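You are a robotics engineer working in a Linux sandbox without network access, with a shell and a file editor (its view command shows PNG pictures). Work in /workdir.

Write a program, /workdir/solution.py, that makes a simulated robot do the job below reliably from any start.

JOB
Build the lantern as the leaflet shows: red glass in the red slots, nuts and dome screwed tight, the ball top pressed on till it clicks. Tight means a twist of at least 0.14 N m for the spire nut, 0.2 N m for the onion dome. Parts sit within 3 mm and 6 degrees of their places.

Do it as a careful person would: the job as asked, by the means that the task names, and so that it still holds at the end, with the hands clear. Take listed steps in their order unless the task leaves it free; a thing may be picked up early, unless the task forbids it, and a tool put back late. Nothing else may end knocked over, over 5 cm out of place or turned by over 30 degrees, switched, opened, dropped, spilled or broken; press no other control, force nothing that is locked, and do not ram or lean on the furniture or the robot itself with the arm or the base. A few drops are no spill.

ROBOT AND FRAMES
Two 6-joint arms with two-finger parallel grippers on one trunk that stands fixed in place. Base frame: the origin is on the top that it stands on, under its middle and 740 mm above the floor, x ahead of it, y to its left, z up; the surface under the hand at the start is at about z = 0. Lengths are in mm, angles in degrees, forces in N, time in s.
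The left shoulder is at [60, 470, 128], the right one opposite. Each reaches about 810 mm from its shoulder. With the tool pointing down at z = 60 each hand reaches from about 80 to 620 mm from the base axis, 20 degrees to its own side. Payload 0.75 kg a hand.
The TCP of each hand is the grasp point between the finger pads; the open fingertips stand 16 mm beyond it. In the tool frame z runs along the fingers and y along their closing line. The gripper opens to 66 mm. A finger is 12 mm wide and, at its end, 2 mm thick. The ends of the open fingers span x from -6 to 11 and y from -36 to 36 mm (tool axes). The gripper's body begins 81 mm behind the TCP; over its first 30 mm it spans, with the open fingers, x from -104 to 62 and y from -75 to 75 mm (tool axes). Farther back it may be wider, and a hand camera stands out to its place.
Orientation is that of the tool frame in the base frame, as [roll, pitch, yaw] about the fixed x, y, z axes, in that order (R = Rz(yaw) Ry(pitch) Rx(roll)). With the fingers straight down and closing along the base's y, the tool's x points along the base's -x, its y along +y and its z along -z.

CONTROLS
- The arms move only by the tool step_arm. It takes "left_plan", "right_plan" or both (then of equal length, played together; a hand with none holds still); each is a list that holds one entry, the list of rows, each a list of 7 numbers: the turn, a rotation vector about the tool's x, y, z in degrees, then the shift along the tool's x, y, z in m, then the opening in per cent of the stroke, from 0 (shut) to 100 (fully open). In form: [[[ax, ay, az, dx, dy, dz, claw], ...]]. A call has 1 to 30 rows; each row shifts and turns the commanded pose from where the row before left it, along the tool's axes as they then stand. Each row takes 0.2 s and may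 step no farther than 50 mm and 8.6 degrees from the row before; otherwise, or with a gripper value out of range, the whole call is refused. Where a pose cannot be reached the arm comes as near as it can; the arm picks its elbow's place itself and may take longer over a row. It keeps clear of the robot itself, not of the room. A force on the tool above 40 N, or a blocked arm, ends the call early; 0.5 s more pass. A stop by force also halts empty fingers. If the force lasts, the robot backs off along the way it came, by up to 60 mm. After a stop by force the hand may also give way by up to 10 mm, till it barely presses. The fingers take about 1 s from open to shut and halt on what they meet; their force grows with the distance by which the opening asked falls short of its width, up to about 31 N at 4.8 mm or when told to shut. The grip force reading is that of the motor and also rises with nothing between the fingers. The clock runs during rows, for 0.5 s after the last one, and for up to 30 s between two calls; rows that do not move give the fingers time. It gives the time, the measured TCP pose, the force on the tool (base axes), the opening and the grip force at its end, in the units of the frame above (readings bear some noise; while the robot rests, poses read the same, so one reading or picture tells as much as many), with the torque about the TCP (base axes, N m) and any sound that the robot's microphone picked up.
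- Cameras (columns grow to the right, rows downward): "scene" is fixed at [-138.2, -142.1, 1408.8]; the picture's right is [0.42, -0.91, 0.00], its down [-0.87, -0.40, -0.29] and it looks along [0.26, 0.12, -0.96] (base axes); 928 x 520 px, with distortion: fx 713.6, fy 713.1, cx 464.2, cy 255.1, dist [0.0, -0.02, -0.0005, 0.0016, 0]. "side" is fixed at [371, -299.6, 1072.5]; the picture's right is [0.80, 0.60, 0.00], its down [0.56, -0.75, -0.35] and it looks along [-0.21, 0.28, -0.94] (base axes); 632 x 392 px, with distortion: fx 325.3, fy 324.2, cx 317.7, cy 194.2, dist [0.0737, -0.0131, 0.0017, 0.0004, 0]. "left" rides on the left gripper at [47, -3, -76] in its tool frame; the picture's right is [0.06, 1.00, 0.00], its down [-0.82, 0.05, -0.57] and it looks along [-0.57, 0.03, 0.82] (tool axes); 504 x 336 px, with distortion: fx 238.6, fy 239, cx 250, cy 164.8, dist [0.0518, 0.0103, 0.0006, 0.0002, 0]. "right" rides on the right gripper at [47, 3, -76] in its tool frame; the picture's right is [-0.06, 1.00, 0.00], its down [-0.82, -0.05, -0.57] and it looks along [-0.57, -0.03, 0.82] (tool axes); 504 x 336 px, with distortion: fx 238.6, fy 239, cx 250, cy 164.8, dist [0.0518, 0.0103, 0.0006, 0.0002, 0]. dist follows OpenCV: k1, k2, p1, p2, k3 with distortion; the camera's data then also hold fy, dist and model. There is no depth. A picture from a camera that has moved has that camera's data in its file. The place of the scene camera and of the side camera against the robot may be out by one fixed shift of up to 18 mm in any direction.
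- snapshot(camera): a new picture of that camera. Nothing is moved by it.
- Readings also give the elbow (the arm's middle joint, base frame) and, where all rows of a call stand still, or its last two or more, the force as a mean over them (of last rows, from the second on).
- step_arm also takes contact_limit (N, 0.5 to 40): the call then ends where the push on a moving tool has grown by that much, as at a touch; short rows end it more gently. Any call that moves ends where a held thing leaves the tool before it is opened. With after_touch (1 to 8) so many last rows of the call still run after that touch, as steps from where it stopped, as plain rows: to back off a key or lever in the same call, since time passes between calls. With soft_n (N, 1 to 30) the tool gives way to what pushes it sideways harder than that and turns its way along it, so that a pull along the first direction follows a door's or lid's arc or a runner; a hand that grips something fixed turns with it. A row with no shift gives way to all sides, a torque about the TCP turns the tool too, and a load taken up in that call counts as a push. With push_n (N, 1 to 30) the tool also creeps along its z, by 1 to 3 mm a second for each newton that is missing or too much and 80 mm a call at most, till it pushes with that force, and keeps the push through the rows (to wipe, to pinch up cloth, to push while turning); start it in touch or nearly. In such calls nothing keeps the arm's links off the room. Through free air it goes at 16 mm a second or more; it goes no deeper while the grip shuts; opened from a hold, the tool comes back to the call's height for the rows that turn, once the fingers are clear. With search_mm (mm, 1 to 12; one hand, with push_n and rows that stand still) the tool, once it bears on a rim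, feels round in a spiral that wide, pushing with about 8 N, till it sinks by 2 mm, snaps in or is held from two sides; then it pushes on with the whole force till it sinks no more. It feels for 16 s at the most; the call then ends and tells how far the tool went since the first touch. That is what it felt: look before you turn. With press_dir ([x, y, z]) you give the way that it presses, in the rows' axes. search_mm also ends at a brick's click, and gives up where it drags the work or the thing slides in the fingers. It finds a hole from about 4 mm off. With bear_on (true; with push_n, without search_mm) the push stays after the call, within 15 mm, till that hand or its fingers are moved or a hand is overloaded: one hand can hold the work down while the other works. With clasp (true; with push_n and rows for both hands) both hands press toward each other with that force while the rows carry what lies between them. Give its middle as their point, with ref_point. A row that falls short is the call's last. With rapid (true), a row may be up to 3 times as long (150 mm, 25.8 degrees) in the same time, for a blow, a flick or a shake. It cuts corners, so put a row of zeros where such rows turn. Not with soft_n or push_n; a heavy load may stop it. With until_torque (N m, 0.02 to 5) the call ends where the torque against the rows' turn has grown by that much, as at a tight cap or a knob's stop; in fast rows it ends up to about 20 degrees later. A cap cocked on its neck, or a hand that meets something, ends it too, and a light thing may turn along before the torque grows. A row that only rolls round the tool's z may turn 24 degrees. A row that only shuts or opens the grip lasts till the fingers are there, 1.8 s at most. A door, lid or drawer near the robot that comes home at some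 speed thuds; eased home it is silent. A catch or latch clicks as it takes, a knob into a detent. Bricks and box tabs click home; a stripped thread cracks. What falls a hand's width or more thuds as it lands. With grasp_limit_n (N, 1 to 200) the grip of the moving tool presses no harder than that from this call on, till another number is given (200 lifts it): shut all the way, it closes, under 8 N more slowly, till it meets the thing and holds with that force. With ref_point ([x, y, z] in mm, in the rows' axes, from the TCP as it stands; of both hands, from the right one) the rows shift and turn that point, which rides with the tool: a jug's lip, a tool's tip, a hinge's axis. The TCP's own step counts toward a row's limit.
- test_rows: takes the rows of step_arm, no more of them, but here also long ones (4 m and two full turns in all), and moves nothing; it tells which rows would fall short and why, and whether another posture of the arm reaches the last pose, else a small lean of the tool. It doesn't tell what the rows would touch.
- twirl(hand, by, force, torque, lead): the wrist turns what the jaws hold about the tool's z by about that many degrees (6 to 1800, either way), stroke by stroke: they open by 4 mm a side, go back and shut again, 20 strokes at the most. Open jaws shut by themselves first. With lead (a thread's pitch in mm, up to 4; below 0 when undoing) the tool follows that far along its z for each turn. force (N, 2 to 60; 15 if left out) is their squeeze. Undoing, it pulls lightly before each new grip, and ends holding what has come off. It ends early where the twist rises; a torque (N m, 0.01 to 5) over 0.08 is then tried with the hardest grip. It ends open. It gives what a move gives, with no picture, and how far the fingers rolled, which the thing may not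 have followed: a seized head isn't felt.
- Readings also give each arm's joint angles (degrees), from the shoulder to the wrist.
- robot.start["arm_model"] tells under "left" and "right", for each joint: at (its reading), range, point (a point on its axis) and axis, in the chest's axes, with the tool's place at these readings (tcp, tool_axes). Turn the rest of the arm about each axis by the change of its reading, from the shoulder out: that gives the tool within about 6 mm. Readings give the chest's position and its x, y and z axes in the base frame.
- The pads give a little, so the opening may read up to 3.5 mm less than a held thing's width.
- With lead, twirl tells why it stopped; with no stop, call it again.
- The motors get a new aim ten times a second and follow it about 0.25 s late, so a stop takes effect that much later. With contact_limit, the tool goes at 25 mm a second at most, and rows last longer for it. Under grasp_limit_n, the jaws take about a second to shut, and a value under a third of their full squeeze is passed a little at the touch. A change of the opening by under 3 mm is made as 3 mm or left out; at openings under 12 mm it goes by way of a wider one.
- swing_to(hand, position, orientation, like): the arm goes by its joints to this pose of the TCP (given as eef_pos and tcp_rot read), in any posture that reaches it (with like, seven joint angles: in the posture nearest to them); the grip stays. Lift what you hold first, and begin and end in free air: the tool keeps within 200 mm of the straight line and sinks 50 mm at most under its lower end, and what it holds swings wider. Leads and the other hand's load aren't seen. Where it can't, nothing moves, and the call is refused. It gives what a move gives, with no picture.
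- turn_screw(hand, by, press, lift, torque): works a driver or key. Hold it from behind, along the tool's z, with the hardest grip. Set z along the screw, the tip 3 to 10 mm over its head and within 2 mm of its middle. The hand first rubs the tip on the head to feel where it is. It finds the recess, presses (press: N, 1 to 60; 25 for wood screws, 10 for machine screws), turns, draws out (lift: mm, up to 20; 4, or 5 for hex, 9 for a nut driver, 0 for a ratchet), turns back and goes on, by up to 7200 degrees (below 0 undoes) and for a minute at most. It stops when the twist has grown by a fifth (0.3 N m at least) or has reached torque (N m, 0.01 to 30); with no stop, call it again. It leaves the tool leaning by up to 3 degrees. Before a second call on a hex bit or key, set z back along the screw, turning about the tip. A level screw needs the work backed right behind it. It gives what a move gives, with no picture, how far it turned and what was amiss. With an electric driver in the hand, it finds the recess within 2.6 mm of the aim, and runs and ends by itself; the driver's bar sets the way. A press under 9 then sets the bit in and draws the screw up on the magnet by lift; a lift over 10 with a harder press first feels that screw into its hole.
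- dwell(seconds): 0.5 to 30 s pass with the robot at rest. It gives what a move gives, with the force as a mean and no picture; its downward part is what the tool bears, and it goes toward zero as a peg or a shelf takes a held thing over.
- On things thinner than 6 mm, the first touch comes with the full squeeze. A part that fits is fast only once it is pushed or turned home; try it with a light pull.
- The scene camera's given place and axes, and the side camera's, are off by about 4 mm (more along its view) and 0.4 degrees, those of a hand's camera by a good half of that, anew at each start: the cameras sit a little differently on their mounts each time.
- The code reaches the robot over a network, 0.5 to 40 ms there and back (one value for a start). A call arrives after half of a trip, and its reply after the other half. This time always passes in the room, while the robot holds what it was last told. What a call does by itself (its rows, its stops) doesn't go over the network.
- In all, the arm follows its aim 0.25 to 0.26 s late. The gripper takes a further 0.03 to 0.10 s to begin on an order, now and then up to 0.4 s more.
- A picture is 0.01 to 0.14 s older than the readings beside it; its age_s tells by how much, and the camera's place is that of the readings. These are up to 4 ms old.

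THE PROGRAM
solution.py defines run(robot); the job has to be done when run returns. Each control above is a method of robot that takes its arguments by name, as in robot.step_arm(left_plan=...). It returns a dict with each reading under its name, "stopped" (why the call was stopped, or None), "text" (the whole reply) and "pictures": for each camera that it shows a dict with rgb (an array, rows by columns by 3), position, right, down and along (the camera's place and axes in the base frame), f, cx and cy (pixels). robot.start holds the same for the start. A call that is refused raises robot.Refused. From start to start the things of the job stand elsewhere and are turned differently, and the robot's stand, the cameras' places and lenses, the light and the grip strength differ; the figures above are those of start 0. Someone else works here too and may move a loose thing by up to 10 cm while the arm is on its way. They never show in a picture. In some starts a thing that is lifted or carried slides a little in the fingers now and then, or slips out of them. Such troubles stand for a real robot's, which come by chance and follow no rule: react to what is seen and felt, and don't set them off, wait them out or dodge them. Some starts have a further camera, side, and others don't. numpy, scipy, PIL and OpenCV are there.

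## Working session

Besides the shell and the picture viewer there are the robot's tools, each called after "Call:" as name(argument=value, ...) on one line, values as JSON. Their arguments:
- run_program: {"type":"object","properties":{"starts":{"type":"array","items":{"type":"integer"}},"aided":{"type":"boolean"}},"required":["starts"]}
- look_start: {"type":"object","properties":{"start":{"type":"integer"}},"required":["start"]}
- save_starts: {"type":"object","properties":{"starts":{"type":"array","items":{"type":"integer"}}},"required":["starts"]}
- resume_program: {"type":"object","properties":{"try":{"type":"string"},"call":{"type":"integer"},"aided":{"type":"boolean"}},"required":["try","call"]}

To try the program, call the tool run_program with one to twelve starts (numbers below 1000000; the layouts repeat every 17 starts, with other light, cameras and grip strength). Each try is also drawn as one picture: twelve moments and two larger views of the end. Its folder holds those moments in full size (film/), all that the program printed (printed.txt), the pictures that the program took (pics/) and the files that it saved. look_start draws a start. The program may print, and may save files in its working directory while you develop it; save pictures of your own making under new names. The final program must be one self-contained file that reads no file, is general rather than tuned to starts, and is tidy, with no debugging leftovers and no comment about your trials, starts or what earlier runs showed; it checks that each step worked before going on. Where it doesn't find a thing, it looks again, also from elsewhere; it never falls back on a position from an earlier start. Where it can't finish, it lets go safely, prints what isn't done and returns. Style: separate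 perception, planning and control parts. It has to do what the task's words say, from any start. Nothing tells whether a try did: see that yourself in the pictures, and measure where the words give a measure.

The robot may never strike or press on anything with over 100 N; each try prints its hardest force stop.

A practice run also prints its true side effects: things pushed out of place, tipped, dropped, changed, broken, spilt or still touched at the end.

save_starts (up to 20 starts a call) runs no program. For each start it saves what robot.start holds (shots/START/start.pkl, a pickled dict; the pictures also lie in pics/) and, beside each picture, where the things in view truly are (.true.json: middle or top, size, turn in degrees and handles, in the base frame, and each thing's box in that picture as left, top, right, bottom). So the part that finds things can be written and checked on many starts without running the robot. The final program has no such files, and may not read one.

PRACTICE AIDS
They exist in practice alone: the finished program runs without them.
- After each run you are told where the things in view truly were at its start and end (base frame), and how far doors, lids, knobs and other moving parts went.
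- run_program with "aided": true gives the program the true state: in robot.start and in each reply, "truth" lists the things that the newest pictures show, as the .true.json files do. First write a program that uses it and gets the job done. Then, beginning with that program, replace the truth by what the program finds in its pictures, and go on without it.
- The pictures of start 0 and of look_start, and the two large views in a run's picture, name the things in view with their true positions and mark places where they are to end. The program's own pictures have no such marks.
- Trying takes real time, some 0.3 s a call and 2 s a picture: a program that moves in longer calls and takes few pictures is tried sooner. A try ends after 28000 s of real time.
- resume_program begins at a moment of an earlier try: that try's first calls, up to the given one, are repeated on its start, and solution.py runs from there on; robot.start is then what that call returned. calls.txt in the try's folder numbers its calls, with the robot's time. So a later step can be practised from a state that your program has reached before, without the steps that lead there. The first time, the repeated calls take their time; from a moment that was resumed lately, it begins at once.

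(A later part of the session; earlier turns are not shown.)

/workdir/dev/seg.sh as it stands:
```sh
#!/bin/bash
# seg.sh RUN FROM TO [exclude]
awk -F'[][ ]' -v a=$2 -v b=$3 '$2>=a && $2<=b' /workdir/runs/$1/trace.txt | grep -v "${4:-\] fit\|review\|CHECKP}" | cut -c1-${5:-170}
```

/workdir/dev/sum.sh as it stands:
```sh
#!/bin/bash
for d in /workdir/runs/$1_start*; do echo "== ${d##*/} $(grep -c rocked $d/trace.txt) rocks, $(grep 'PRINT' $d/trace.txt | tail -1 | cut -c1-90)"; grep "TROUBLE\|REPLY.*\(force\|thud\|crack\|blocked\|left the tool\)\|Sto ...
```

View /tmp/a.png

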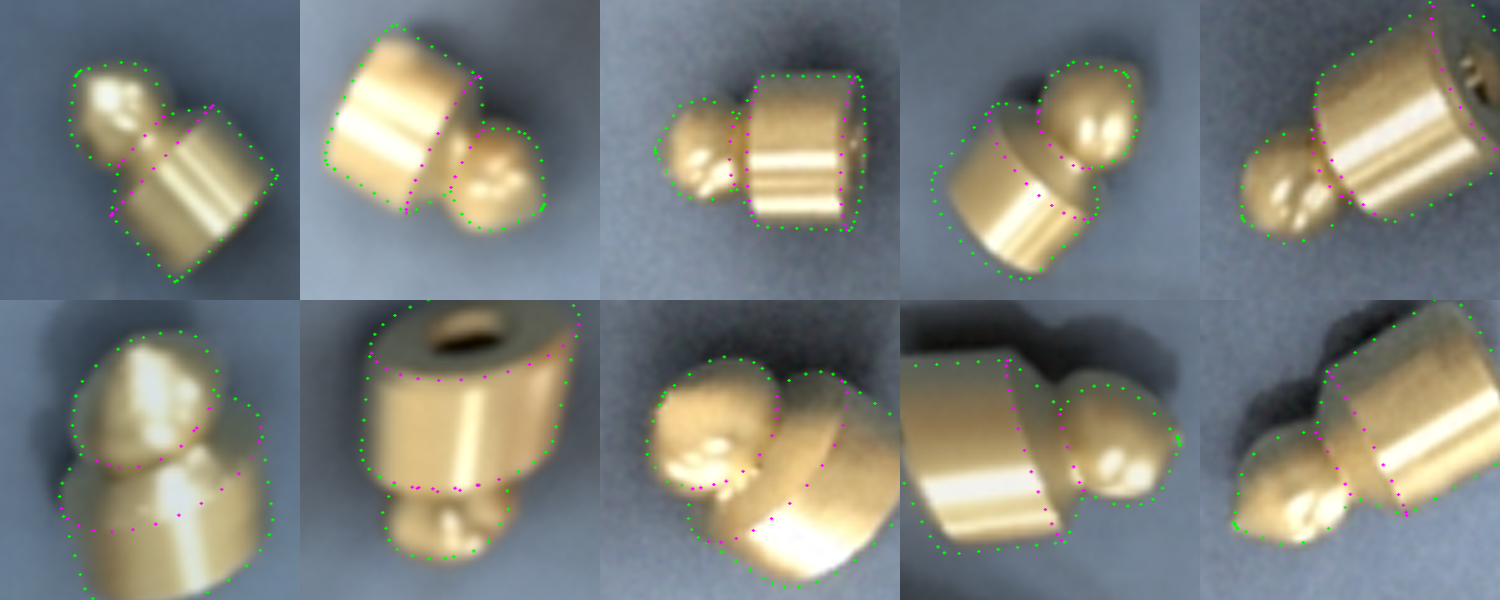

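```bash
cd /workdir; python3 dev/build.py src/z_job.py dev/state.py dev/trace.py; python3 dev/names.py; du -sh runs; df -h /workdir | tail -1
```

```text
unused ['finger_solids', 'load_job']
unused methods []
6.4G	runs
/dev/vda        252G  9.6G   72G  12% /
```

Call:
run_program(starts=[80,81,82,83,84,85,86,87,88,89,90,91])

```text
start 80: the program ran to its end; ended at 1424 s after 1139 calls; force stops 0; side effects: none; picture: runs/039_start80/film.png
truly, at the start (base frame, mm): lantern base middle [291.0, -51.0, 63.0], turned -90.0 degrees; candle socket middle [125.0, -321.0, 14.0], turned 51.0 degrees; short candle middle [517.0, -370.0, 29.0], turned 144.0 degrees; lantern column middle [145.0, 327.0, 60.0], turned -69.0 degrees; pierced brass panel middle [358.0, 390.0, 59.0], turned -18.0 degrees; lantern column middle [163.0, 281.0, 60.0], turned -69.0 degrees; red glass panel middle [389.0, 243.0, 59.0], turned -18.0 degrees; lantern column middle [181.0, 234.0, 60.0], turned -69.0 degrees; pierced brass panel middle [368.0, 341.0, 59.0], turned -18.0 degrees; lantern column middle [199.0, 187.0, 60.0], turned -69.0 degrees; red glass panel middle [399.0, 194.0, 59.0], turned -18.0 degrees; lantern column middle [217.0, 141.0, 60.0], turned -69.0 degrees; pierced brass panel middle [378.0, 292.0, 59.0], turned -18.0 degrees; lantern column middle [235.0, 94.0, 60.0], turned -69.0 degrees; red glass panel middle [409.0, 145.0, 59.0], turned -18.0 degrees; lantern roof middle [333.0, -287.0, 14.0], turned -87.0 degrees
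truly, at the end (base frame, mm): lantern base middle [289.0, -52.0, 63.0], turned -90.0 degrees; candle socket middle [289.0, -52.0, 30.0], turned 67.0 degrees; short candle middle [290.0, -51.0, 57.0], turned -169.0 degrees; lantern column middle [289.0, 10.0, 64.0], turned -75.0 degrees; pierced brass panel middle [316.0, -5.0, 63.0], turned -30.0 degrees; lantern column middle [235.0, -20.0, 64.0], turned -76.0 degrees; red glass panel middle [261.0, -6.0, 63.0], turned 30.0 degrees; lantern column middle [342.0, -21.0, 64.0], turned -60.0 degrees; pierced brass panel middle [235.0, -53.0, 63.0], turned -90.0 degrees; lantern column middle [235.0, -83.0, 64.0], turned -79.0 degrees; red glass panel middle [345.0, -53.0, 63.0], turned -90.0 degrees; lantern column middle [343.0, -83.0, 64.0], turned -91.0 degrees; pierced brass panel middle [316.0, -98.0, 63.0], turned -150.0 degrees; lantern column middle [288.0, -114.0, 64.0], turned -63.0 degrees; red glass panel middle [262.0, -98.0, 63.0], turned -30.0 degrees; lantern roof middle [289.0, -51.0, 126.0], turned -90.0 degrees
troubles 0 | [1139 1424s] PRINT The lantern is built. | [1139 1424s] real 2104.21 cpu 162.45 MB 248

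start 81: the program ran to its end; ended at 1423 s after 1079 calls; force stops 0; side effects: none; picture: runs/039_start81/film.png
truly, at the start (base frame, mm): lantern base middle [229.0, -54.0, 63.0], turned -102.0 degrees; candle socket middle [558.0, -321.0, 14.0], turned 9.0 degrees; short candle middle [410.0, -6.0, 29.0], turned 93.0 degrees; lantern column middle [133.0, 337.0, 60.0], turned -98.0 degrees; pierced brass panel middle [343.0, 357.0, 59.0], turned -52.0 degrees; lantern column middle [126.0, 288.0, 60.0], turned -98.0 degrees; red glass panel middle [288.0, 218.0, 59.0], turned -52.0 degrees; lantern column middle [119.0, 238.0, 60.0], turned -98.0 degrees; pierced brass panel middle [325.0, 311.0, 59.0], turned -52.0 degrees; lantern column middle [112.0, 189.0, 60.0], turned -98.0 degrees; red glass panel middle [269.0, 172.0, 59.0], turned -52.0 degrees; lantern column middle [105.0, 139.0, 60.0], turned -98.0 degrees; pierced brass panel middle [306.0, 265.0, 59.0], turned -52.0 degrees; lantern column middle [98.0, 90.0, 60.0], turned -98.0 degrees; red glass panel middle [250.0, 125.0, 59.0], turned -52.0 degrees; lantern roof middle [247.0, -329.0, 14.0], turned -96.0 degrees
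truly, at the end (base frame, mm): lantern base middle [228.0, -56.0, 63.0], turned -102.0 degrees; candle socket middle [229.0, -56.0, 30.0], turned 119.0 degrees; short candle middle [229.0, -55.0, 57.0], turned 83.0 degrees; lantern column middle [241.0, 5.0, 64.0], turned -25.0 degrees; pierced brass panel middle [265.0, -17.0, 63.0], turned -42.0 degrees; lantern column middle [182.0, -15.0, 64.0], turned -101.0 degrees; red glass panel middle [212.0, -5.0, 63.0], turned -162.0 degrees; lantern column middle [288.0, -36.0, 64.0], turned -87.0 degrees; pierced brass panel middle [176.0, -44.0, 63.0], turned -102.0 degrees; lantern column middle [169.0, -75.0, 64.0], turned -87.0 degrees; red glass panel middle [281.0, -67.0, 63.0], turned -102.0 degrees; lantern column middle [275.0, -98.0, 64.0], turned -133.0 degrees; pierced brass panel middle [245.0, -107.0, 63.0], turned -162.0 degrees; lantern column middle [216.0, -117.0, 64.0], turned -166.0 degrees; red glass panel middle [192.0, -99.0, 63.0], turned -42.0 degrees; lantern roof middle [228.0, -55.0, 126.0], turned 18.0 degrees
troubles 1 | [1079 1423s] PRINT The lantern is built. | [1079 1423s] real 2089.75 cpu 187.17 MB 250

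start 82: the program ran to its end; ended at 1527 s after 1195 calls; force stops 0; side effects: none; picture: runs/039_start82/film.png
truly, at the start (base frame, mm): lantern base middle [269.0, -35.0, 63.0], turned -89.0 degrees; candle socket middle [524.0, -349.0, 14.0], turned 131.0 degrees; short candle middle [465.0, -115.0, 29.0], turned -127.0 degrees; lantern column middle [245.0, 392.0, 60.0], turned -97.0 degrees; pierced brass panel middle [438.0, 332.0, 59.0], turned -26.0 degrees; lantern column middle [240.0, 342.0, 60.0], turned -97.0 degrees; red glass panel middle [449.0, 183.0, 59.0], turned -26.0 degrees; lantern column middle [234.0, 292.0, 60.0], turned -97.0 degrees; pierced brass panel middle [442.0, 282.0, 59.0], turned -26.0 degrees; lantern column middle [228.0, 243.0, 60.0], turned -97.0 degrees; red glass panel middle [452.0, 133.0, 59.0], turned -26.0 degrees; lantern column middle [222.0, 193.0, 60.0], turned -97.0 degrees; pierced brass panel middle [445.0, 232.0, 59.0], turned -26.0 degrees; lantern column middle [216.0, 143.0, 60.0], turned -97.0 degrees; red glass panel middle [456.0, 83.0, 59.0], turned -26.0 degrees; lantern roof middle [270.0, -329.0, 14.0], turned 109.0 degrees
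truly, at the end (base frame, mm): lantern base middle [268.0, -42.0, 63.0], turned -93.0 degrees; candle socket middle [268.0, -43.0, 30.0], turned -169.0 degrees; lantern column middle [270.0, 19.0, 64.0], turned -137.0 degrees; pierced brass panel middle [294.0, 1.0, 63.0], turned -33.0 degrees; lantern column middle [215.0, -9.0, 64.0], turned -141.0 degrees; red glass panel middle [241.0, 4.0, 63.0], turned -153.0 degrees; lantern column middle [323.0, -13.0, 64.0], turned -113.0 degrees; pierced brass panel middle [214.0, -41.0, 63.0], turned -93.0 degrees; lantern column middle [213.0, -72.0, 64.0], turned -113.0 degrees; red glass panel middle [321.0, -46.0, 63.0], turned -93.0 degrees; lantern column middle [320.0, -77.0, 64.0], turned -93.0 degrees; pierced brass panel middle [293.0, -92.0, 63.0], turned -153.0 degrees; lantern column middle [264.0, -104.0, 64.0], turned -105.0 degrees; red glass panel middle [239.0, -88.0, 63.0], turned -33.0 degrees; lantern roof middle [268.0, -42.0, 126.0], turned 147.0 degrees; spire nut middle [320.0, -76.0, 129.0], turned -45.0 degrees
troubles 3 | [1195 1527s] PRINT The lantern is built. | [1195 1527s] real 2157.45 cpu 178.77 MB 249

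start 83: the program ran to its end; ended at 1264 s after 712 calls; force stops 0; side effects: ln column1 on the floor; picture: runs/039_start83/film.png
truly, at the start (base frame, mm): lantern base middle [257.0, -23.0, 63.0], turned -83.0 degrees; candle socket middle [428.0, -263.0, 14.0], turned -56.0 degrees; short candle middle [445.0, -93.0, 29.0], turned 45.0 degrees; lantern column middle [228.0, 368.0, 60.0], turned -72.0 degrees; pierced brass panel middle [447.0, 373.0, 59.0], turned -31.0 degrees; lantern column middle [244.0, 320.0, 60.0], turned -72.0 degrees; red glass panel middle [445.0, 223.0, 59.0], turned -31.0 degrees; lantern column middle [260.0, 273.0, 60.0], turned -72.0 degrees; pierced brass panel middle [446.0, 323.0, 59.0], turned -31.0 degrees; lantern column middle [275.0, 225.0, 60.0], turned -72.0 degrees; red glass panel middle [444.0, 173.0, 59.0], turned -31.0 degrees; lantern column middle [291.0, 178.0, 60.0], turned -72.0 degrees; pierced brass panel middle [445.0, 273.0, 59.0], turned -31.0 degrees; lantern column middle [307.0, 130.0, 60.0], turned -72.0 degrees; red glass panel middle [443.0, 123.0, 59.0], turned -31.0 degrees; lantern roof middle [165.0, -303.0, 14.0], turned -85.0 degrees
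truly, at the end (base frame, mm): lantern base middle [257.0, -23.0, 63.0], turned -83.0 degrees; candle socket middle [257.0, -23.0, 30.0], turned -18.0 degrees; short candle middle [257.0, -23.0, 57.0], turned 68.0 degrees; lantern column middle [200.0, 2.0, 64.0], turned -143.0 degrees; pierced brass panel middle [447.0, 373.0, 59.0], turned -31.0 degrees; lantern column middle [-144.0, 348.0, -732.0], turned 14.0 degrees; red glass panel middle [445.0, 223.0, 59.0], turned -31.0 degrees; lantern column middle [306.0, 15.0, 64.0], turned -98.0 degrees; pierced brass panel middle [446.0, 323.0, 59.0], turned -31.0 degrees; lantern column middle [207.0, -59.0, 64.0], turned -98.0 degrees; red glass panel middle [444.0, 173.0, 59.0], turned -31.0 degrees; lantern column middle [314.0, -47.0, 64.0], turned -83.0 degrees; pierced brass panel middle [445.0, 273.0, 59.0], turned -31.0 degrees; lantern column middle [264.0, -84.0, 64.0], turned -84.0 degrees; red glass panel middle [443.0, 123.0, 59.0], turned -31.0 degrees; lantern roof middle [165.0, -303.0, 14.0], turned -85.0 degrees
troubles 8 | [712 1264s] PRINT Not fitted: column, panel, panel, panel, panel, panel, panel, roof, dome, ball, nu | [712 1264s] real 1650.25 cpu 345.85 MB 320

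start 84: the program ran to its end; ended at 1505 s after 1090 calls; force stops 0; side effects: none; picture: runs/039_start84/film.png
truly, at the start (base frame, mm): lantern base middle [315.0, -3.0, 63.0], turned -90.0 degrees; candle socket middle [460.0, 20.0, 14.0], turned -40.0 degrees; short candle middle [253.0, -223.0, 29.0], turned -79.0 degrees; lantern column middle [310.0, 444.0, 60.0], turned -103.0 degrees; pierced brass panel middle [450.0, 415.0, 59.0], turned -39.0 degrees; lantern column middle [299.0, 396.0, 60.0], turned -103.0 degrees; red glass panel middle [428.0, 267.0, 59.0], turned -39.0 degrees; lantern column middle [287.0, 347.0, 60.0], turned -103.0 degrees; pierced brass panel middle [443.0, 366.0, 59.0], turned -39.0 degrees; lantern column middle [276.0, 298.0, 60.0], turned -103.0 degrees; red glass panel middle [420.0, 217.0, 59.0], turned -39.0 degrees; lantern column middle [265.0, 249.0, 60.0], turned -103.0 degrees; pierced brass panel middle [435.0, 316.0, 59.0], turned -39.0 degrees; lantern column middle [254.0, 201.0, 60.0], turned -103.0 degrees; red glass panel middle [413.0, 168.0, 59.0], turned -39.0 degrees; lantern roof middle [376.0, -375.0, 14.0], turned 36.0 degrees
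truly, at the end (base frame, mm): lantern base middle [314.0, -3.0, 63.0], turned -90.0 degrees; candle socket middle [315.0, -3.0, 30.0], turned 20.0 degrees; short candle middle [315.0, -3.0, 57.0], turned -67.0 degrees; lantern column middle [315.0, 59.0, 64.0], turned -143.0 degrees; pierced brass panel middle [342.0, 43.0, 63.0], turned -30.0 degrees; lantern column middle [261.0, 28.0, 64.0], turned -149.0 degrees; red glass panel middle [289.0, 44.0, 63.0], turned -150.0 degrees; lantern column middle [368.0, 27.0, 64.0], turned -142.0 degrees; pierced brass panel middle [261.0, -2.0, 63.0], turned -90.0 degrees; lantern column middle [261.0, -34.0, 64.0], turned -150.0 degrees; red glass panel middle [368.0, -3.0, 63.0], turned -90.0 degrees; lantern column middle [368.0, -34.0, 64.0], turned -106.0 degrees; pierced brass panel middle [342.0, -50.0, 63.0], turned -150.0 degrees; lantern column middle [315.0, -65.0, 64.0], turned -106.0 degrees; red glass panel middle [289.0, -51.0, 63.0], turned -30.0 degrees; lantern roof middle [314.0, -4.0, 126.0], turned 30.0 degrees
troubles 1 | [1090 1505s] PRINT The lantern is built. | [1090 1505s] real 2234.81 cpu 228.87 MB 241

start 85: the program ran to its end; ended at 1648 s after 1244 calls; force stops 0; side effects: none; picture: runs/039_start85/film.png
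truly, at the start (base frame, mm): lantern base middle [316.0, 15.0, 63.0], turned 88.0 degrees; candle socket middle [166.0, 47.0, 14.0], turned 5.0 degrees; short candle middle [419.0, -111.0, 29.0], turned 112.0 degrees; lantern column middle [184.0, 370.0, 60.0], turned -110.0 degrees; pierced brass panel middle [288.0, 449.0, 59.0], turned -29.0 degrees; lantern column middle [167.0, 323.0, 60.0], turned -110.0 degrees; red glass panel middle [292.0, 299.0, 59.0], turned -29.0 degrees; lantern column middle [150.0, 276.0, 60.0], turned -110.0 degrees; pierced brass panel middle [289.0, 399.0, 59.0], turned -29.0 degrees; lantern column middle [133.0, 229.0, 60.0], turned -110.0 degrees; red glass panel middle [293.0, 249.0, 59.0], turned -29.0 degrees; lantern column middle [116.0, 182.0, 60.0], turned -110.0 degrees; pierced brass panel middle [291.0, 349.0, 59.0], turned -29.0 degrees; lantern column middle [99.0, 135.0, 60.0], turned -110.0 degrees; red glass panel middle [294.0, 200.0, 59.0], turned -29.0 degrees; lantern roof middle [272.0, -191.0, 14.0], turned -112.0 degrees
truly, at the end (base frame, mm): lantern base middle [315.0, 16.0, 63.0], turned 89.0 degrees; candle socket middle [314.0, 17.0, 30.0], turned 49.0 degrees; short candle middle [314.0, 17.0, 57.0], turned 113.0 degrees; lantern column middle [261.0, 48.0, 64.0], turned -179.0 degrees; pierced brass panel middle [288.0, 63.0, 63.0], turned -152.0 degrees; lantern column middle [316.0, 78.0, 64.0], turned -126.0 degrees; red glass panel middle [261.0, 17.0, 63.0], turned -92.0 degrees; pierced brass panel middle [287.0, -30.0, 63.0], turned -31.0 degrees; lantern column middle [369.0, 46.0, 64.0], turned -76.0 degrees; red glass panel middle [342.0, 63.0, 63.0], turned -31.0 degrees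; lantern column middle [314.0, -46.0, 64.0], turned -149.0 degrees; pierced brass panel middle [366.0, 14.0, 63.0], turned -91.0 degrees; lantern column middle [368.0, -16.0, 64.0], turned -148.0 degrees; lantern roof middle [315.0, 17.0, 126.0], turned -151.0 degrees; spire nut middle [262.0, 49.0, 129.0], turned -97.0 degrees; spire nut middle [369.0, 46.0, 129.0], turned -65.0 degrees
troubles 3 | [1244 1648s] PRINT The lantern is built. | [1244 1648s] real 2348.91 cpu 245.39 MB 239

start 86: the program ran to its end; ended at 1493 s after 1186 calls; force stops 0; side effects: none; picture: runs/039_start86/film.png
truly, at the start (base frame, mm): lantern base middle [295.0, -98.0, 63.0], turned -104.0 degrees; candle socket middle [430.0, -172.0, 14.0], turned -165.0 degrees; short candle middle [459.0, -266.0, 29.0], turned 60.0 degrees; lantern column middle [307.0, 307.0, 60.0], turned -107.0 degrees; pierced brass panel middle [414.0, 297.0, 59.0], turned -29.0 degrees; lantern column middle [293.0, 259.0, 60.0], turned -107.0 degrees; red glass panel middle [417.0, 147.0, 59.0], turned -29.0 degrees; lantern column middle [279.0, 211.0, 60.0], turned -107.0 degrees; pierced brass panel middle [415.0, 247.0, 59.0], turned -29.0 degrees; lantern column middle [264.0, 163.0, 60.0], turned -107.0 degrees; red glass panel middle [418.0, 97.0, 59.0], turned -29.0 degrees; lantern column middle [250.0, 115.0, 60.0], turned -107.0 degrees; pierced brass panel middle [416.0, 197.0, 59.0], turned -29.0 degrees; lantern column middle [236.0, 67.0, 60.0], turned -107.0 degrees; red glass panel middle [419.0, 47.0, 59.0], turned -29.0 degrees; lantern roof middle [257.0, -337.0, 14.0], turned -74.0 degrees
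truly, at the end (base frame, mm): lantern base middle [293.0, -99.0, 63.0], turned -103.0 degrees; candle socket middle [293.0, -99.0, 30.0], turned -177.0 degrees; short candle middle [294.0, -98.0, 57.0], turned 75.0 degrees; lantern column middle [247.0, -57.0, 64.0], turned -151.0 degrees; pierced brass panel middle [241.0, -87.0, 63.0], turned -103.0 degrees; lantern column middle [306.0, -38.0, 64.0], turned -132.0 degrees; red glass panel middle [276.0, -48.0, 63.0], turned 17.0 degrees; lantern column middle [234.0, -118.0, 64.0], turned -138.0 degrees; pierced brass panel middle [329.0, -62.0, 63.0], turned -43.0 degrees; lantern column middle [353.0, -81.0, 64.0], turned -104.0 degrees; red glass panel middle [257.0, -138.0, 63.0], turned -42.0 degrees; lantern column middle [279.0, -160.0, 64.0], turned -118.0 degrees; pierced brass panel middle [310.0, -150.0, 63.0], turned -162.0 degrees; lantern column middle [339.0, -141.0, 64.0], turned -133.0 degrees; red glass panel middle [345.0, -111.0, 63.0], turned 78.0 degrees; lantern roof middle [293.0, -98.0, 126.0], turned -103.0 degrees
troubles 1 | [1186 1493s] PRINT The lantern is built. | [1186 1493s] real 2218.41 cpu 169.51 MB 251

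start 87: the program ran to its end; ended at 1392 s after 1094 calls; force stops 0; side effects: none; picture: runs/039_start87/film.png
truly, at the start (base frame, mm): lantern base middle [266.0, -19.0, 63.0], turned -93.0 degrees; candle socket middle [398.0, -93.0, 14.0], turned 98.0 degrees; short candle middle [165.0, -350.0, 29.0], turned -128.0 degrees; lantern column middle [248.0, 364.0, 60.0], turned -80.0 degrees; pierced brass panel middle [377.0, 369.0, 59.0], turned -29.0 degrees; lantern column middle [257.0, 314.0, 60.0], turned -80.0 degrees; red glass panel middle [379.0, 219.0, 59.0], turned -29.0 degrees; lantern column middle [266.0, 265.0, 60.0], turned -80.0 degrees; pierced brass panel middle [377.0, 319.0, 59.0], turned -29.0 degrees; lantern column middle [275.0, 216.0, 60.0], turned -80.0 degrees; red glass panel middle [379.0, 169.0, 59.0], turned -29.0 degrees; lantern column middle [284.0, 167.0, 60.0], turned -80.0 degrees; pierced brass panel middle [378.0, 269.0, 59.0], turned -29.0 degrees; lantern column middle [293.0, 118.0, 60.0], turned -80.0 degrees; red glass panel middle [380.0, 119.0, 59.0], turned -29.0 degrees; lantern roof middle [301.0, -295.0, 14.0], turned -89.0 degrees
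truly, at the end (base frame, mm): lantern base middle [264.0, -20.0, 63.0], turned -96.0 degrees; candle socket middle [264.0, -20.0, 30.0], turned 136.0 degrees; short candle middle [264.0, -19.0, 57.0], turned -107.0 degrees; lantern column middle [270.0, 41.0, 64.0], turned -112.0 degrees; pierced brass panel middle [296.0, 23.0, 63.0], turned -36.0 degrees; lantern column middle [214.0, 16.0, 64.0], turned -128.0 degrees; red glass panel middle [242.0, 32.0, 63.0], turned 24.0 degrees; lantern column middle [320.0, 5.0, 64.0], turned -96.0 degrees; pierced brass panel middle [208.0, -16.0, 63.0], turned -96.0 degrees; lantern column middle [207.0, -46.0, 64.0], turned -108.0 degrees; red glass panel middle [317.0, -27.0, 63.0], turned -96.0 degrees; lantern column middle [314.0, -57.0, 64.0], turned -67.0 degrees; pierced brass panel middle [284.0, -67.0, 63.0], turned -156.0 degrees; lantern column middle [257.0, -82.0, 64.0], turned -97.0 degrees; red glass panel middle [233.0, -64.0, 63.0], turned -36.0 degrees; lantern roof middle [264.0, -20.0, 126.0], turned -96.0 degrees
troubles 0 | [1094 1392s] PRINT The lantern is built. | [1094 1392s] real 2028.66 cpu 160.78 MB 242

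start 88: the program ran to its end; ended at 1598 s after 1199 calls; force stops 0; side effects: none; picture: runs/039_start88/film.png
truly, at the start (base frame, mm): lantern base middle [289.0, -57.0, 63.0], turned -94.0 degrees; candle socket middle [138.0, -193.0, 14.0], turned -69.0 degrees; short candle middle [403.0, 50.0, 29.0], turned 24.0 degrees; lantern column middle [300.0, 351.0, 60.0], turned -94.0 degrees; pierced brass panel middle [391.0, 373.0, 59.0], turned -23.0 degrees; lantern column middle [296.0, 301.0, 60.0], turned -94.0 degrees; red glass panel middle [409.0, 224.0, 59.0], turned -23.0 degrees; lantern column middle [293.0, 251.0, 60.0], turned -94.0 degrees; pierced brass panel middle [397.0, 323.0, 59.0], turned -23.0 degrees; lantern column middle [289.0, 202.0, 60.0], turned -94.0 degrees; red glass panel middle [415.0, 174.0, 59.0], turned -23.0 degrees; lantern column middle [286.0, 152.0, 60.0], turned -94.0 degrees; pierced brass panel middle [403.0, 274.0, 59.0], turned -23.0 degrees; lantern column middle [282.0, 102.0, 60.0], turned -94.0 degrees; red glass panel middle [421.0, 125.0, 59.0], turned -23.0 degrees; lantern roof middle [274.0, -342.0, 14.0], turned -1.0 degrees
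truly, at the end (base frame, mm): lantern base middle [287.0, -59.0, 63.0], turned -95.0 degrees; candle socket middle [287.0, -59.0, 30.0], turned -30.0 degrees; short candle middle [287.0, -59.0, 57.0], turned -10.0 degrees; lantern column middle [293.0, 3.0, 64.0], turned -140.0 degrees; pierced brass panel middle [319.0, -15.0, 63.0], turned -35.0 degrees; lantern column middle [236.0, -24.0, 64.0], turned -125.0 degrees; red glass panel middle [262.0, -8.0, 63.0], turned 25.0 degrees; lantern column middle [344.0, -32.0, 64.0], turned -109.0 degrees; pierced brass panel middle [231.0, -56.0, 63.0], turned -95.0 degrees; lantern column middle [231.0, -86.0, 64.0], turned -117.0 degrees; red glass panel middle [340.0, -65.0, 63.0], turned -95.0 degrees; lantern column middle [338.0, -95.0, 64.0], turned -106.0 degrees; pierced brass panel middle [310.0, -107.0, 63.0], turned -155.0 degrees; lantern column middle [282.0, -120.0, 64.0], turned -109.0 degrees; red glass panel middle [255.0, -105.0, 63.0], turned -35.0 degrees; lantern roof middle [287.0, -59.0, 126.0], turned 25.0 degrees
troubles 1 | [1199 1598s] PRINT The lantern is built. | [1199 1598s] real 2294.54 cpu 226.08 MB 242

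start 89: the program ran to its end; ended at 1410 s after 1078 calls; force stops 0; side effects: none; picture: runs/039_start89/film.png
truly, at the start (base frame, mm): lantern base middle [287.0, -30.0, 63.0], turned -90.0 degrees; candle socket middle [410.0, -54.0, 14.0], turned -37.0 degrees; short candle middle [470.0, -367.0, 29.0], turned 70.0 degrees; lantern column middle [255.0, 371.0, 60.0], turned -87.0 degrees; pierced brass panel middle [448.0, 321.0, 59.0], turned -29.0 degrees; lantern column middle [257.0, 321.0, 60.0], turned -87.0 degrees; red glass panel middle [451.0, 171.0, 59.0], turned -29.0 degrees; lantern column middle [260.0, 271.0, 60.0], turned -87.0 degrees; pierced brass panel middle [449.0, 271.0, 59.0], turned -29.0 degrees; lantern column middle [263.0, 221.0, 60.0], turned -87.0 degrees; red glass panel middle [453.0, 121.0, 59.0], turned -29.0 degrees; lantern column middle [265.0, 171.0, 60.0], turned -87.0 degrees; pierced brass panel middle [450.0, 221.0, 59.0], turned -29.0 degrees; lantern column middle [268.0, 121.0, 60.0], turned -87.0 degrees; red glass panel middle [454.0, 71.0, 59.0], turned -29.0 degrees; lantern roof middle [278.0, -294.0, 14.0], turned 57.0 degrees
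truly, at the end (base frame, mm): lantern base middle [282.0, -34.0, 63.0], turned -86.0 degrees; short candle middle [282.0, -33.0, 57.0], turned 116.0 degrees; lantern column middle [277.0, 28.0, 64.0], turned -118.0 degrees; pierced brass panel middle [306.0, 17.0, 63.0], turned -26.0 degrees; lantern column middle [226.0, -7.0, 64.0], turned -131.0 degrees; red glass panel middle [251.0, 10.0, 63.0], turned -147.0 degrees; lantern column middle [333.0, 0.0, 64.0], turned -101.0 degrees; pierced brass panel middle [228.0, -38.0, 63.0], turned -87.0 degrees; red glass panel middle [333.0, -32.0, 63.0], turned -86.0 degrees; lantern column middle [337.0, -62.0, 64.0], turned -87.0 degrees; pierced brass panel middle [311.0, -79.0, 63.0], turned -147.0 degrees; lantern column middle [286.0, -96.0, 64.0], turned -102.0 degrees; lantern roof middle [281.0, -34.0, 126.0], turned 154.0 degrees; spire nut middle [337.0, -62.0, 129.0], turned -95.0 degrees; spire nut middle [278.0, 28.0, 129.0], turned 179.0 degrees; spire nut middle [230.0, -68.0, 129.0], turned 91.0 degrees
troubles 0 | [1078 1410s] PRINT The lantern is built. | [1078 1410s] real 2175.43 cpu 200.77 MB 243

start 90: the program ran to its end; ended at 1374 s after 1055 calls; force stops 0; side effects: none; picture: runs/039_start90/film.png
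truly, at the start (base frame, mm): lantern base middle [247.0, -27.0, 63.0], turned -89.0 degrees; candle socket middle [512.0, -415.0, 14.0], turned 11.0 degrees; short candle middle [388.0, -121.0, 29.0], turned -100.0 degrees; lantern column middle [130.0, 351.0, 60.0], turned -62.0 degrees; pierced brass panel middle [373.0, 370.0, 59.0], turned -24.0 degrees; lantern column middle [153.0, 307.0, 60.0], turned -62.0 degrees; red glass panel middle [388.0, 221.0, 59.0], turned -24.0 degrees; lantern column middle [176.0, 263.0, 60.0], turned -62.0 degrees; pierced brass panel middle [378.0, 320.0, 59.0], turned -24.0 degrees; lantern column middle [199.0, 219.0, 60.0], turned -62.0 degrees; red glass panel middle [394.0, 171.0, 59.0], turned -24.0 degrees; lantern column middle [223.0, 174.0, 60.0], turned -62.0 degrees; pierced brass panel middle [383.0, 270.0, 59.0], turned -24.0 degrees; lantern column middle [246.0, 130.0, 60.0], turned -62.0 degrees; red glass panel middle [399.0, 121.0, 59.0], turned -24.0 degrees; lantern roof middle [261.0, -277.0, 14.0], turned -84.0 degrees
truly, at the end (base frame, mm): lantern base middle [245.0, -27.0, 63.0], turned -91.0 degrees; candle socket middle [245.0, -26.0, 30.0], turned 66.0 degrees; short candle middle [245.0, -26.0, 57.0], turned -87.0 degrees; lantern column middle [246.0, 35.0, 64.0], turned -16.0 degrees; pierced brass panel middle [273.0, 19.0, 63.0], turned -31.0 degrees; lantern column middle [192.0, 6.0, 64.0], turned -77.0 degrees; red glass panel middle [219.0, 21.0, 63.0], turned -151.0 degrees; lantern column middle [299.0, 3.0, 64.0], turned -61.0 degrees; pierced brass panel middle [191.0, -26.0, 63.0], turned -91.0 degrees; lantern column middle [191.0, -58.0, 64.0], turned -76.0 degrees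; red glass panel middle [298.0, -28.0, 63.0], turned -91.0 degrees; lantern column middle [299.0, -58.0, 64.0], turned -61.0 degrees; pierced brass panel middle [272.0, -73.0, 63.0], turned -151.0 degrees; lantern column middle [244.0, -89.0, 64.0], turned -74.0 degrees; red glass panel middle [218.0, -74.0, 63.0], turned -31.0 degrees; lantern roof middle [244.0, -26.0, 126.0], turned -91.0 degrees
troubles 0 | [1055 1374s] PRINT The lantern is built. | [1055 1374s] real 2019.78 cpu 160.41 MB 240

start 91: the program ran to its end; ended at 1690 s after 1224 calls; force stops 0; side effects: none; picture: runs/039_start91/film.png
truly, at the start (base frame, mm): lantern base middle [287.0, -30.0, 63.0], turned -90.0 degrees; candle socket middle [472.0, -152.0, 14.0], turned -131.0 degrees; short candle middle [433.0, -59.0, 29.0], turned -93.0 degrees; lantern column middle [225.0, 409.0, 60.0], turned -97.0 degrees; pierced brass panel middle [331.0, 350.0, 59.0], turned -7.0 degrees; lantern column middle [219.0, 360.0, 60.0], turned -97.0 degrees; red glass panel middle [391.0, 212.0, 59.0], turned -7.0 degrees; lantern column middle [213.0, 310.0, 60.0], turned -97.0 degrees; pierced brass panel middle [351.0, 304.0, 59.0], turned -7.0 degrees; lantern column middle [207.0, 260.0, 60.0], turned -97.0 degrees; red glass panel middle [411.0, 167.0, 59.0], turned -7.0 degrees; lantern column middle [201.0, 211.0, 60.0], turned -97.0 degrees; pierced brass panel middle [371.0, 258.0, 59.0], turned -7.0 degrees; lantern column middle [194.0, 161.0, 60.0], turned -97.0 degrees; red glass panel middle [431.0, 121.0, 59.0], turned -7.0 degrees; lantern roof middle [234.0, -356.0, 14.0], turned 118.0 degrees
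truly, at the end (base frame, mm): lantern base middle [284.0, -36.0, 63.0], turned -93.0 degrees; lantern column middle [288.0, 26.0, 64.0], turned -138.0 degrees; pierced brass panel middle [313.0, 9.0, 63.0], turned -33.0 degrees; lantern column middle [233.0, -3.0, 64.0], turned -139.0 degrees; red glass panel middle [261.0, 10.0, 63.0], turned 27.0 degrees; lantern column middle [340.0, -9.0, 64.0], turned -107.0 degrees; pierced brass panel middle [231.0, -35.0, 63.0], turned -93.0 degrees; lantern column middle [229.0, -65.0, 64.0], turned -126.0 degrees; red glass panel middle [338.0, -40.0, 63.0], turned -93.0 degrees; lantern column middle [337.0, -71.0, 64.0], turned -112.0 degrees; pierced brass panel middle [308.0, -86.0, 63.0], turned -153.0 degrees; lantern column middle [281.0, -99.0, 64.0], turned -111.0 degrees; red glass panel middle [256.0, -82.0, 63.0], turned -33.0 degrees; lantern roof middle [284.0, -35.0, 126.0], turned 147.0 degrees; spire nut middle [287.0, 26.0, 129.0], turned 156.0 degrees; spire nut middle [336.0, -70.0, 129.0], turned 171.0 degrees
troubles 3 | [1224 1690s] PRINT The lantern is built. | [1224 1690s] real 2460.92 cpu 307.92 MB 249
```

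```bash
cd /workdir; dev/sum.sh 039 12 | cut -c1-190
```

```text
== 039_start80 2 rocks, [1139 1424s] PRINT The lantern is built.
== 039_start81 4 rocks, [1079 1423s] PRINT The lantern is built.
[414 586s] REPLY step_arm stopped in row 3 (left hand): the held thing left the tool
[415 587s] TROUBLE the panel is not in the left hand [305.95 264.5   94.56] ['take', 'check_width'] 
== 039_start82 0 rocks, [1195 1527s] PRINT The lantern is built.
[620 811s] REPLY step_arm stopped in row 3 (right hand): the held thing left the tool
[621 812s] TROUBLE the roof is not in the right hand [ 267.93 -328.69   50.28] ['take', 'check_width'] 
[777 1002s] REPLY step_arm heard: thud | stopped in row 7 (right hand): the held thing left the tool
[778 1002s] TROUBLE the right arm was stopped on its way [ 124.24 -125.04  234.31] ['insert', 'bring', '_travel2', 'travel', 'follow'] 
[1070 1388s] TROUBLE the dome is not where it was [ 438.4  -408.13   28.68] ['take', 'observe_loose'] 
== 039_start83 0 rocks, [712 1264s] PRINT Not fitted: column, panel, panel, panel, panel, panel, panel, roof, dome
[304 437s] REPLY step_arm stopped in row 4 (left hand): the held thing left the tool
[305 438s] TROUBLE the left arm was stopped on its way [275.33 222.58 175.47] ['insert', 'bring', '_travel2', 'travel', 'follow'] 
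[396 597s] TROUBLE a pose is out of the left arm's reach [201.82   1.34 127.33] ['insert', 'enter', 'align', 'settle', 'lower', 'aim'] 
[397 601s] TROUBLE the left arm has no clear way [201.38   3.   125.55] ['insert', 'bring', '_travel2', 'travel'] 
[409 614s] TROUBLE the column is not where it was put [264.34 317.56  62.8 ] ['check_placed'] 
[410 616s] REPLY step_arm heard: thud, thud, thud
[553 920s] TROUBLE the column is not between the left fingers [230.59 575.07   8.2 ] ['take'] 
[572 956s] TROUBLE the left arm was stopped on its way down [191.39 575.38   7.83] ['take', 'settle'] 
[581 976s] TROUBLE the left arm was stopped on its way [191.38 575.4    7.82] ['take', '_travel2', 'travel', 'follow'] 
[599 1005s] TROUBLE the column is not between the left fingers [190.74 575.53   8.1 ] ['take'] 
[683 1172s] PRINT no arm can bring this column to that place
[711 1230s] PRINT no arm can bring this column to that place
== 039_start84 0 rocks, [1090 1505s] PRINT The lantern is built.
[618 869s] TROUBLE the nut is not where it was [130.78  37.81   9.44] ['take', 'observe_loose'] 
== 039_start85 6 rocks, [1244 1648s] PRINT The lantern is built.
[171 306s] TROUBLE the nut is not where it was put [215.  -50.    9.5] ['check_placed'] 
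[429 637s] TROUBLE the panel is not where it was put [263.71  13.38  64.32] ['check_placed'] 
[1093 1486s] TROUBLE the dome is not on the lantern [314.25  16.91 163.17] ['fasten', 'screw', 'regrip', 'measure'] 
== 039_start86 4 rocks, [1186 1493s] PRINT The lantern is built.
[1072 1369s] TROUBLE the dome is not where it was [ 402.23 -358.78   28.13] ['take', 'observe_loose'] 
== 039_start87 4 rocks, [1094 1392s] PRINT The lantern is built.
== 039_start88 2 rocks, [1199 1598s] PRINT The lantern is built.
[655 894s] TROUBLE the nut is not where it was put [125.   40.    9.5] ['check_placed'] 
== 039_start89 4 rocks, [1078 1410s] PRINT The lantern is built.
== 039_start90 0 rocks, [1055 1374s] PRINT The lantern is built.
== 039_start91 4 rocks, [1224 1690s] PRINT The lantern is built.
[217 369s] REPLY step_arm stopped in row 4 (left hand): the held thing left the tool
[218 369s] TROUBLE the column is not in the left hand [204.44 215.97 104.7 ] ['take', 'check_width'] 
[607 806s] TROUBLE the right arm has no clear way [ 488.74 -254.66   36.84] ['insert', 'bring', '_travel2', 'travel'] 
[608 824s] TROUBLE the right arm has no clear way [ 489.19 -253.9    76.72] ['insert', 'bring', '_travel2', 'travel'] 
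```

```bash
cd /workdir; dev/seg.sh 039_start83 296 415 "\] fit\|review\|CHECKP" 200 | head -120
```

```text
[296 429s] settle 18 [ 0.9   0.86  1.44 -0.12 -0.26  0.13] [0. 0. 0. 0. 0. 0.]
[297 430s] settle 8 [ 0.89  0.56  0.51 -0.11 -0.27  0.18] [-0.63 -0.6  -0.72  0.04  0.08 -0.08]
[299 431s] settle 4 [-0.43  0.18  0.77  0.   -0.24 -0.06] [-0.63 -0.6  -0.72  0.04  0.08 -0.08]
[300 432s] settle 0.50 [ 0.12 -0.32  0.06 -0.06 -0.32 -0.14] [-0.33 -0.73 -1.1   0.04  0.15 -0.04]
[301 433s] gripped column 14.80 28.10 [-2.2, 2.0, 2.4]
[302 434s] lifted 14.80 [248.77 317.84  56.48]
[303 434s] rack after lift 0.97 0.97 83
[304 437s] REPLY step_arm stopped in row 4 (left hand): the held thing left the tool; the commanded pose is now the measured one
[304 437s] PRINT The left arm stopped: stopped in row 4 (left hand): the held thing left the tool; the commanded pose is now the measured one
[305 438s] PRINT Trouble: the left arm was stopped on its way.
[305 438s] TROUBLE the left arm was stopped on its way [275.33 222.58 175.47] ['insert', 'bring', '_travel2', 'travel', 'follow'] 
[313 448s] hunt column 153.62 [250.58 321.3   56.53] [-0.26 -0.12  0.96]
[319 462s] HUNTED column 303.25 match 0.00 shares [None, None, 0.7] [243.12 315.52  54.32] tilt 4.89 head 29.65 
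[319 462s] hunt column 139.18 [ 64.79 254.69  91.07] [0.2  0.97 0.12]
[325 474s] HUNTED column 22.82 match 0.00 shares [None, 0.6, None] [-23.58 360.28  57.95] tilt 52.34 head -119.89 
[325 474s] hunt column 124.80 [ 45.94 250.31  79.3 ] [0.11 0.99 0.06]
[331 486s] HUNTED column 88.11 match 0.00 shares [None, 0.62, 0.25] [-47.03 249.29  31.43] tilt 84.78 head -85.34 
[364 528s] hunt column 81.04 [249.39 321.44  59.04] [0.02 0.05 1.  ]
[371 563s] HUNTED column 372.33 match 0.59 shares [None, None, 0.88] [255.61 317.96  62.  ] tilt 10.48 head 177.34 
[371 563s] move column left 2.87 tilt 0.00 grip 91 16 7 direct True [203.78  -0.29  16.44]
[374 572s] settle 18 [-0.6   0.74  0.83 -0.06 -0.24 -0.22] [0. 0. 0. 0. 0. 0.]
[375 573s] settle 8 [ 0.04 -0.73  0.59  0.06 -0.32 -0.18] [ 0.42 -0.52 -0.42  0.02  0.07  0.13]
[377 574s] settle 4 [ 0.41 -0.67 -0.14 -0.11 -0.31  0.08] [ 0.42 -0.52 -0.42  0.02  0.07  0.13]
[378 574s] settle 0.50 [-0.14 -0.53 -0.89  0.25  0.04  0.1 ] [ 0.14 -0.05 -0.35  0.05  0.16  0.09]
[379 576s] gripped column 15.20 28.20 [-0.7, 0.6, 8.7]
[380 577s] lifted 14.80 [263.13 316.46  48.99]
[382 582s] settle 87.40 [-0.74 -0.52 -2.08  0.07  0.18 -0.15] [0. 0. 0. 0. 0. 0.]
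[383 582s] held 14.80 [  5.52 -21.75  -7.16 -11.11  -2.73   0.03]
[384 583s] settle 83.90 [ -3.93   8.88 -11.87   2.45   0.74  -0.03] [0. 0. 0. 0. 0. 0.]
[385 584s] settle 80.90 [ -7.6   20.67 -44.     8.16   2.61   0.07] [ 2.75 -6.21  5.94 -0.74 -0.22  0.02]
[386 585s] settle 78.40 [ -2.04  21.53 -36.48   7.85   1.7    0.14] [ 8.   -8.   10.   -1.5  -1.01 -0.03]
[387 586s] settle 78.00 [ -0.34  17.96 -25.63   6.35   0.82  -0.13] [ 8.   -8.   10.   -1.5  -1.5  -0.11]
[388 586s] settle 77.60 [  0.43  15.72 -23.44   5.69   0.57  -0.22] [ 8.   -8.   10.   -1.5  -1.5  -0.03]
[389 587s] settle 77.20 [  1.49  12.92 -20.75   4.85   0.27  -0.19] [ 7.7 -8.  10.  -1.5 -1.5  0.1]
[390 588s] settle 76.80 [  1.96  11.11 -19.19   4.41   0.04   0.29] [ 6.66 -8.   10.   -1.5  -1.5   0.22]
[391 589s] sink 69.40 reached 73.90 [ 4.51 -8.08  4.5  -0.79 -1.45  0.11] [6.3, -20.8, 3.2]
[392 590s] sink 65.40 reached 72.15 [ 4.81 -9.15  6.75 -1.17 -1.57  0.15] [9.9, -33.6, 9.4]
[393 596s] watcher [ 115.41 -143.09  117.33] [-0.37  0.93  0.  ]
[394 597s] settle 87.40 [ -6.69  14.74 -21.62   4.34   1.42  -0.05] [0. 0. 0. 0. 0. 0.]
[396 597s] held 14.40 [ 10.6  -40.77  -4.03 -22.36  -5.65  -0.06]
[396 597s] PRINT Trouble: a pose is out of the left arm's reach.
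[396 597s] TROUBLE a pose is out of the left arm's reach [201.82   1.34 127.33] ['insert', 'enter', 'align', 'settle', 'lower', 'aim'] 
[397 601s] PRINT Trouble: the left arm has no clear way.
[397 601s] TROUBLE the left arm has no clear way [201.38   3.   125.55] ['insert', 'bring', '_travel2', 'travel'] 
[397 601s] tight exit 25.00 -inf 6
[399 607s] settle 12.00 [ 0.05 -1.81 -0.41 -0.51  0.07  0.24] [0. 0. 0. 0. 0. 0.]
[400 607s] held 14.40 [ 10.29 -41.07  -3.31 -22.59  -5.51   0.1 ]
[401 608s] settle 8.50 [ 1.02 -0.78  0.11 -0.32  0.1   0.1 ] [0. 0. 0. 0. 0. 0.]
[402 608s] settle 5.50 [ 0.67  0.02  0.65  0.03 -0.11 -0.11] [-0.72  0.55 -0.06  0.09 -0.03 -0.06]
[403 609s] settle 3.00 [-0.76 -0.17  0.76  0.15 -0.17 -0.14] [-1.19  0.53 -0.38  0.09  0.01  0.01]
[404 610s] settle 2.60 [-0.21 -0.75 -0.83  0.05 -0.19 -0.13] [-0.66  0.65 -0.76  0.04  0.06  0.09]
[405 611s] settle 2.20 [ 0.08  0.41 -1.44 -0.11  0.14  0.43] [-0.51  1.18 -0.34  0.02  0.11  0.17]
[406 612s] sink -2 reached -2.44 [ 0.11  0.03 -0.44 -0.21  0.12  0.44] [0.9, -0.3, 5.0]
[409 614s] PRINT Trouble: the column is not where it was put.
[409 614s] TROUBLE the column is not where it was put [264.34 317.56  62.8 ] ['check_placed'] 
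[410 616s] REPLY step_arm heard: thud, thud, thud
```

View /workdir/runs/039_start83/film.png

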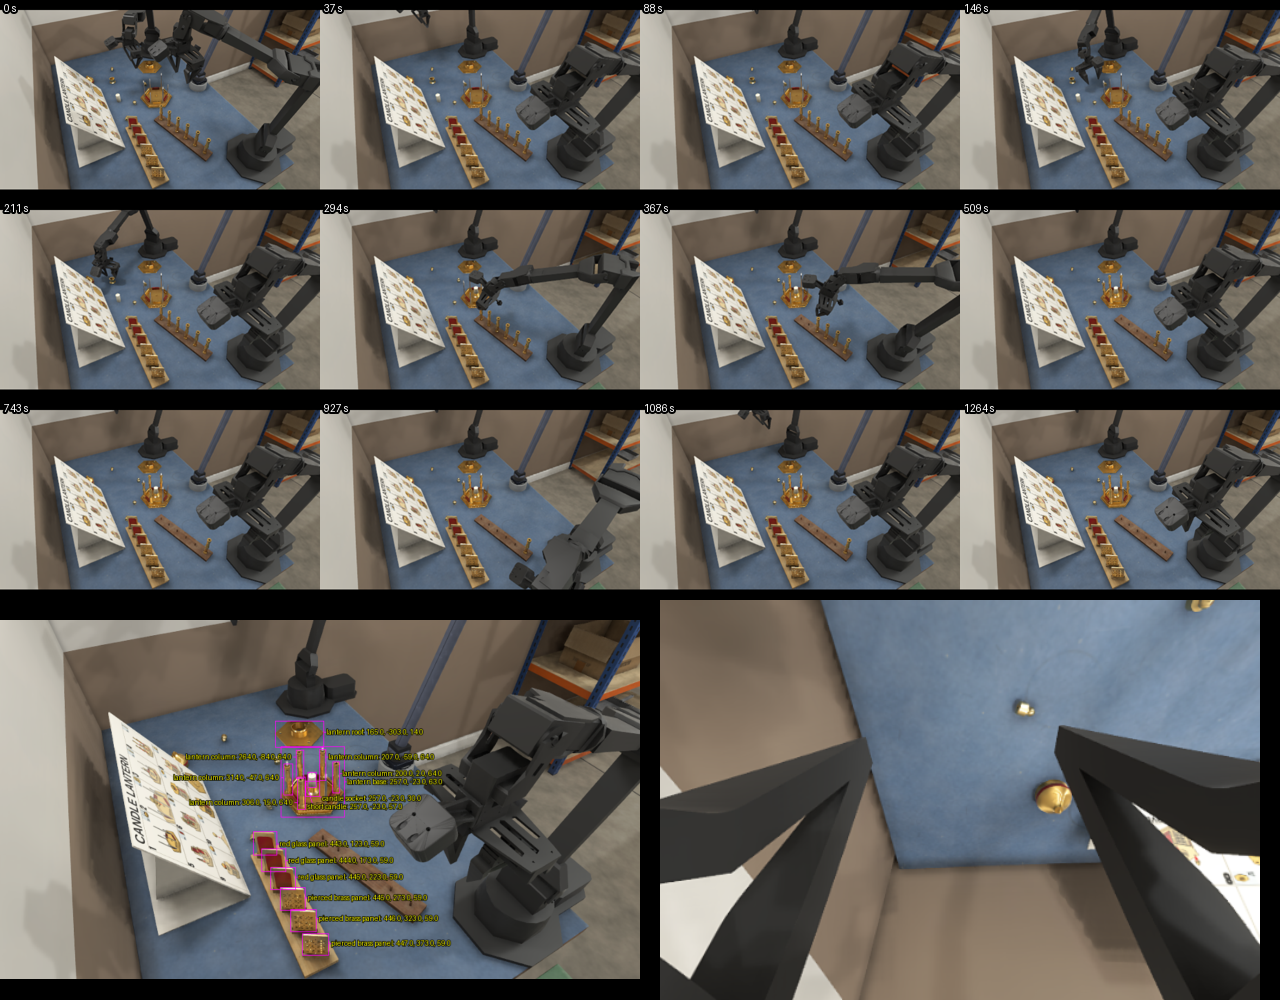

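```bash
cd /workdir; dev/seg.sh 039_start83 303 412 "review\|CHECKP\|settle\|rack\|roof\|PRINT" 170 | grep "fit" | grep "column" ; ls runs/039_start83 | grep -E "^f0(3[0-9][0-9]|4[01][0-9])_column\." | tr '\n' ' '
```

```text
[319 462s] fit 315 column match 0.96 n 50 cost 23.89 d [ 4.48 -0.21  0.48  0.27  7.94  0.01]
[319 462s] fit 317 column None
[319 462s] fit 319 column None
[325 474s] fit 321 column None
[325 474s] fit 323 column match 0.38 n 49 cost 0.17 d [ 0.37 -0.06 -0.49 -0.05 -0.36 -0.01]
[325 474s] fit 325 column None
[331 486s] fit 327 column None
[331 486s] fit 329 column match 0.36 n 60 cost 5.75 d [ 1.8   2.73  1.42  0.97 -1.84 -0.07]
[331 486s] fit 331 column match 0.18 n 62 cost 10.60 d [-1.18 -1.96 -1.35 -1.89 -1.6   0.09]
[371 563s] fit 367 column match 0.64 n 69 cost 14.19 d [-0.07  2.62 -5.34  0.97  0.64 -0.01]
[371 563s] fit 369 column match 0.40 n 109 cost 1.26 d [-0.21  0.22  0.3   0.13  0.28  0.01]
[371 563s] fit 371 column match 0.59 n 114 cost 4.27 d [-0.24 -1.06 -0.04 -0.33  0.09 -0.  ]
[373 570s] fit 373 column match 0.57 n 96 cost 3.38 d [ 0.27  0.65 -0.74  0.55  0.23  0.49]
[376 573s] fit 376 column match 0.47 n 131 cost 4.12 d [ 0.31  0.72 -0.95  0.62  0.04  0.66]
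[383 582s] fit 383 column match 0.53 n 97 cost 9.75 d [  5.57 -21.77  -7.23 -11.11  -2.71   0.03] LOOSE
[395 597s] fit 395 column match 0.22 n 52 cost 8.08 d [-0.32  2.73  1.82  0.97  0.78 -0.18]
[396 597s] fit 396 column match 0.68 n 58 cost 4.94 d [  5.24 -19.22  -0.81 -11.27  -2.89  -0.09] LOOSE
[400 607s] fit 400 column match 0.66 n 63 cost 1.68 d [-0.39 -0.6   0.63 -0.22  0.1   0.16]
[409 614s] fit 409 column match 0.10 n 87 cost 1.26 d [-2.09 -1.85 -0.04 -0.07 -0.02 -0.  ]
f0315_column.jpg f0317_column.jpg f0319_column.jpg f0321_column.jpg f0323_column.jpg f0325_column.jpg f0327_column.jpg f0329_column.jpg f0331_column.jpg f0367_column.jpg f0369_column.jpg f0371_column.jpg f0373_column.jpg f0376_column.jpg f0383_column.jpg f0395_column.jpg f0396_column.jpg f0400_column.jpg f0409_column.jpg f0418_column.jpg 
```

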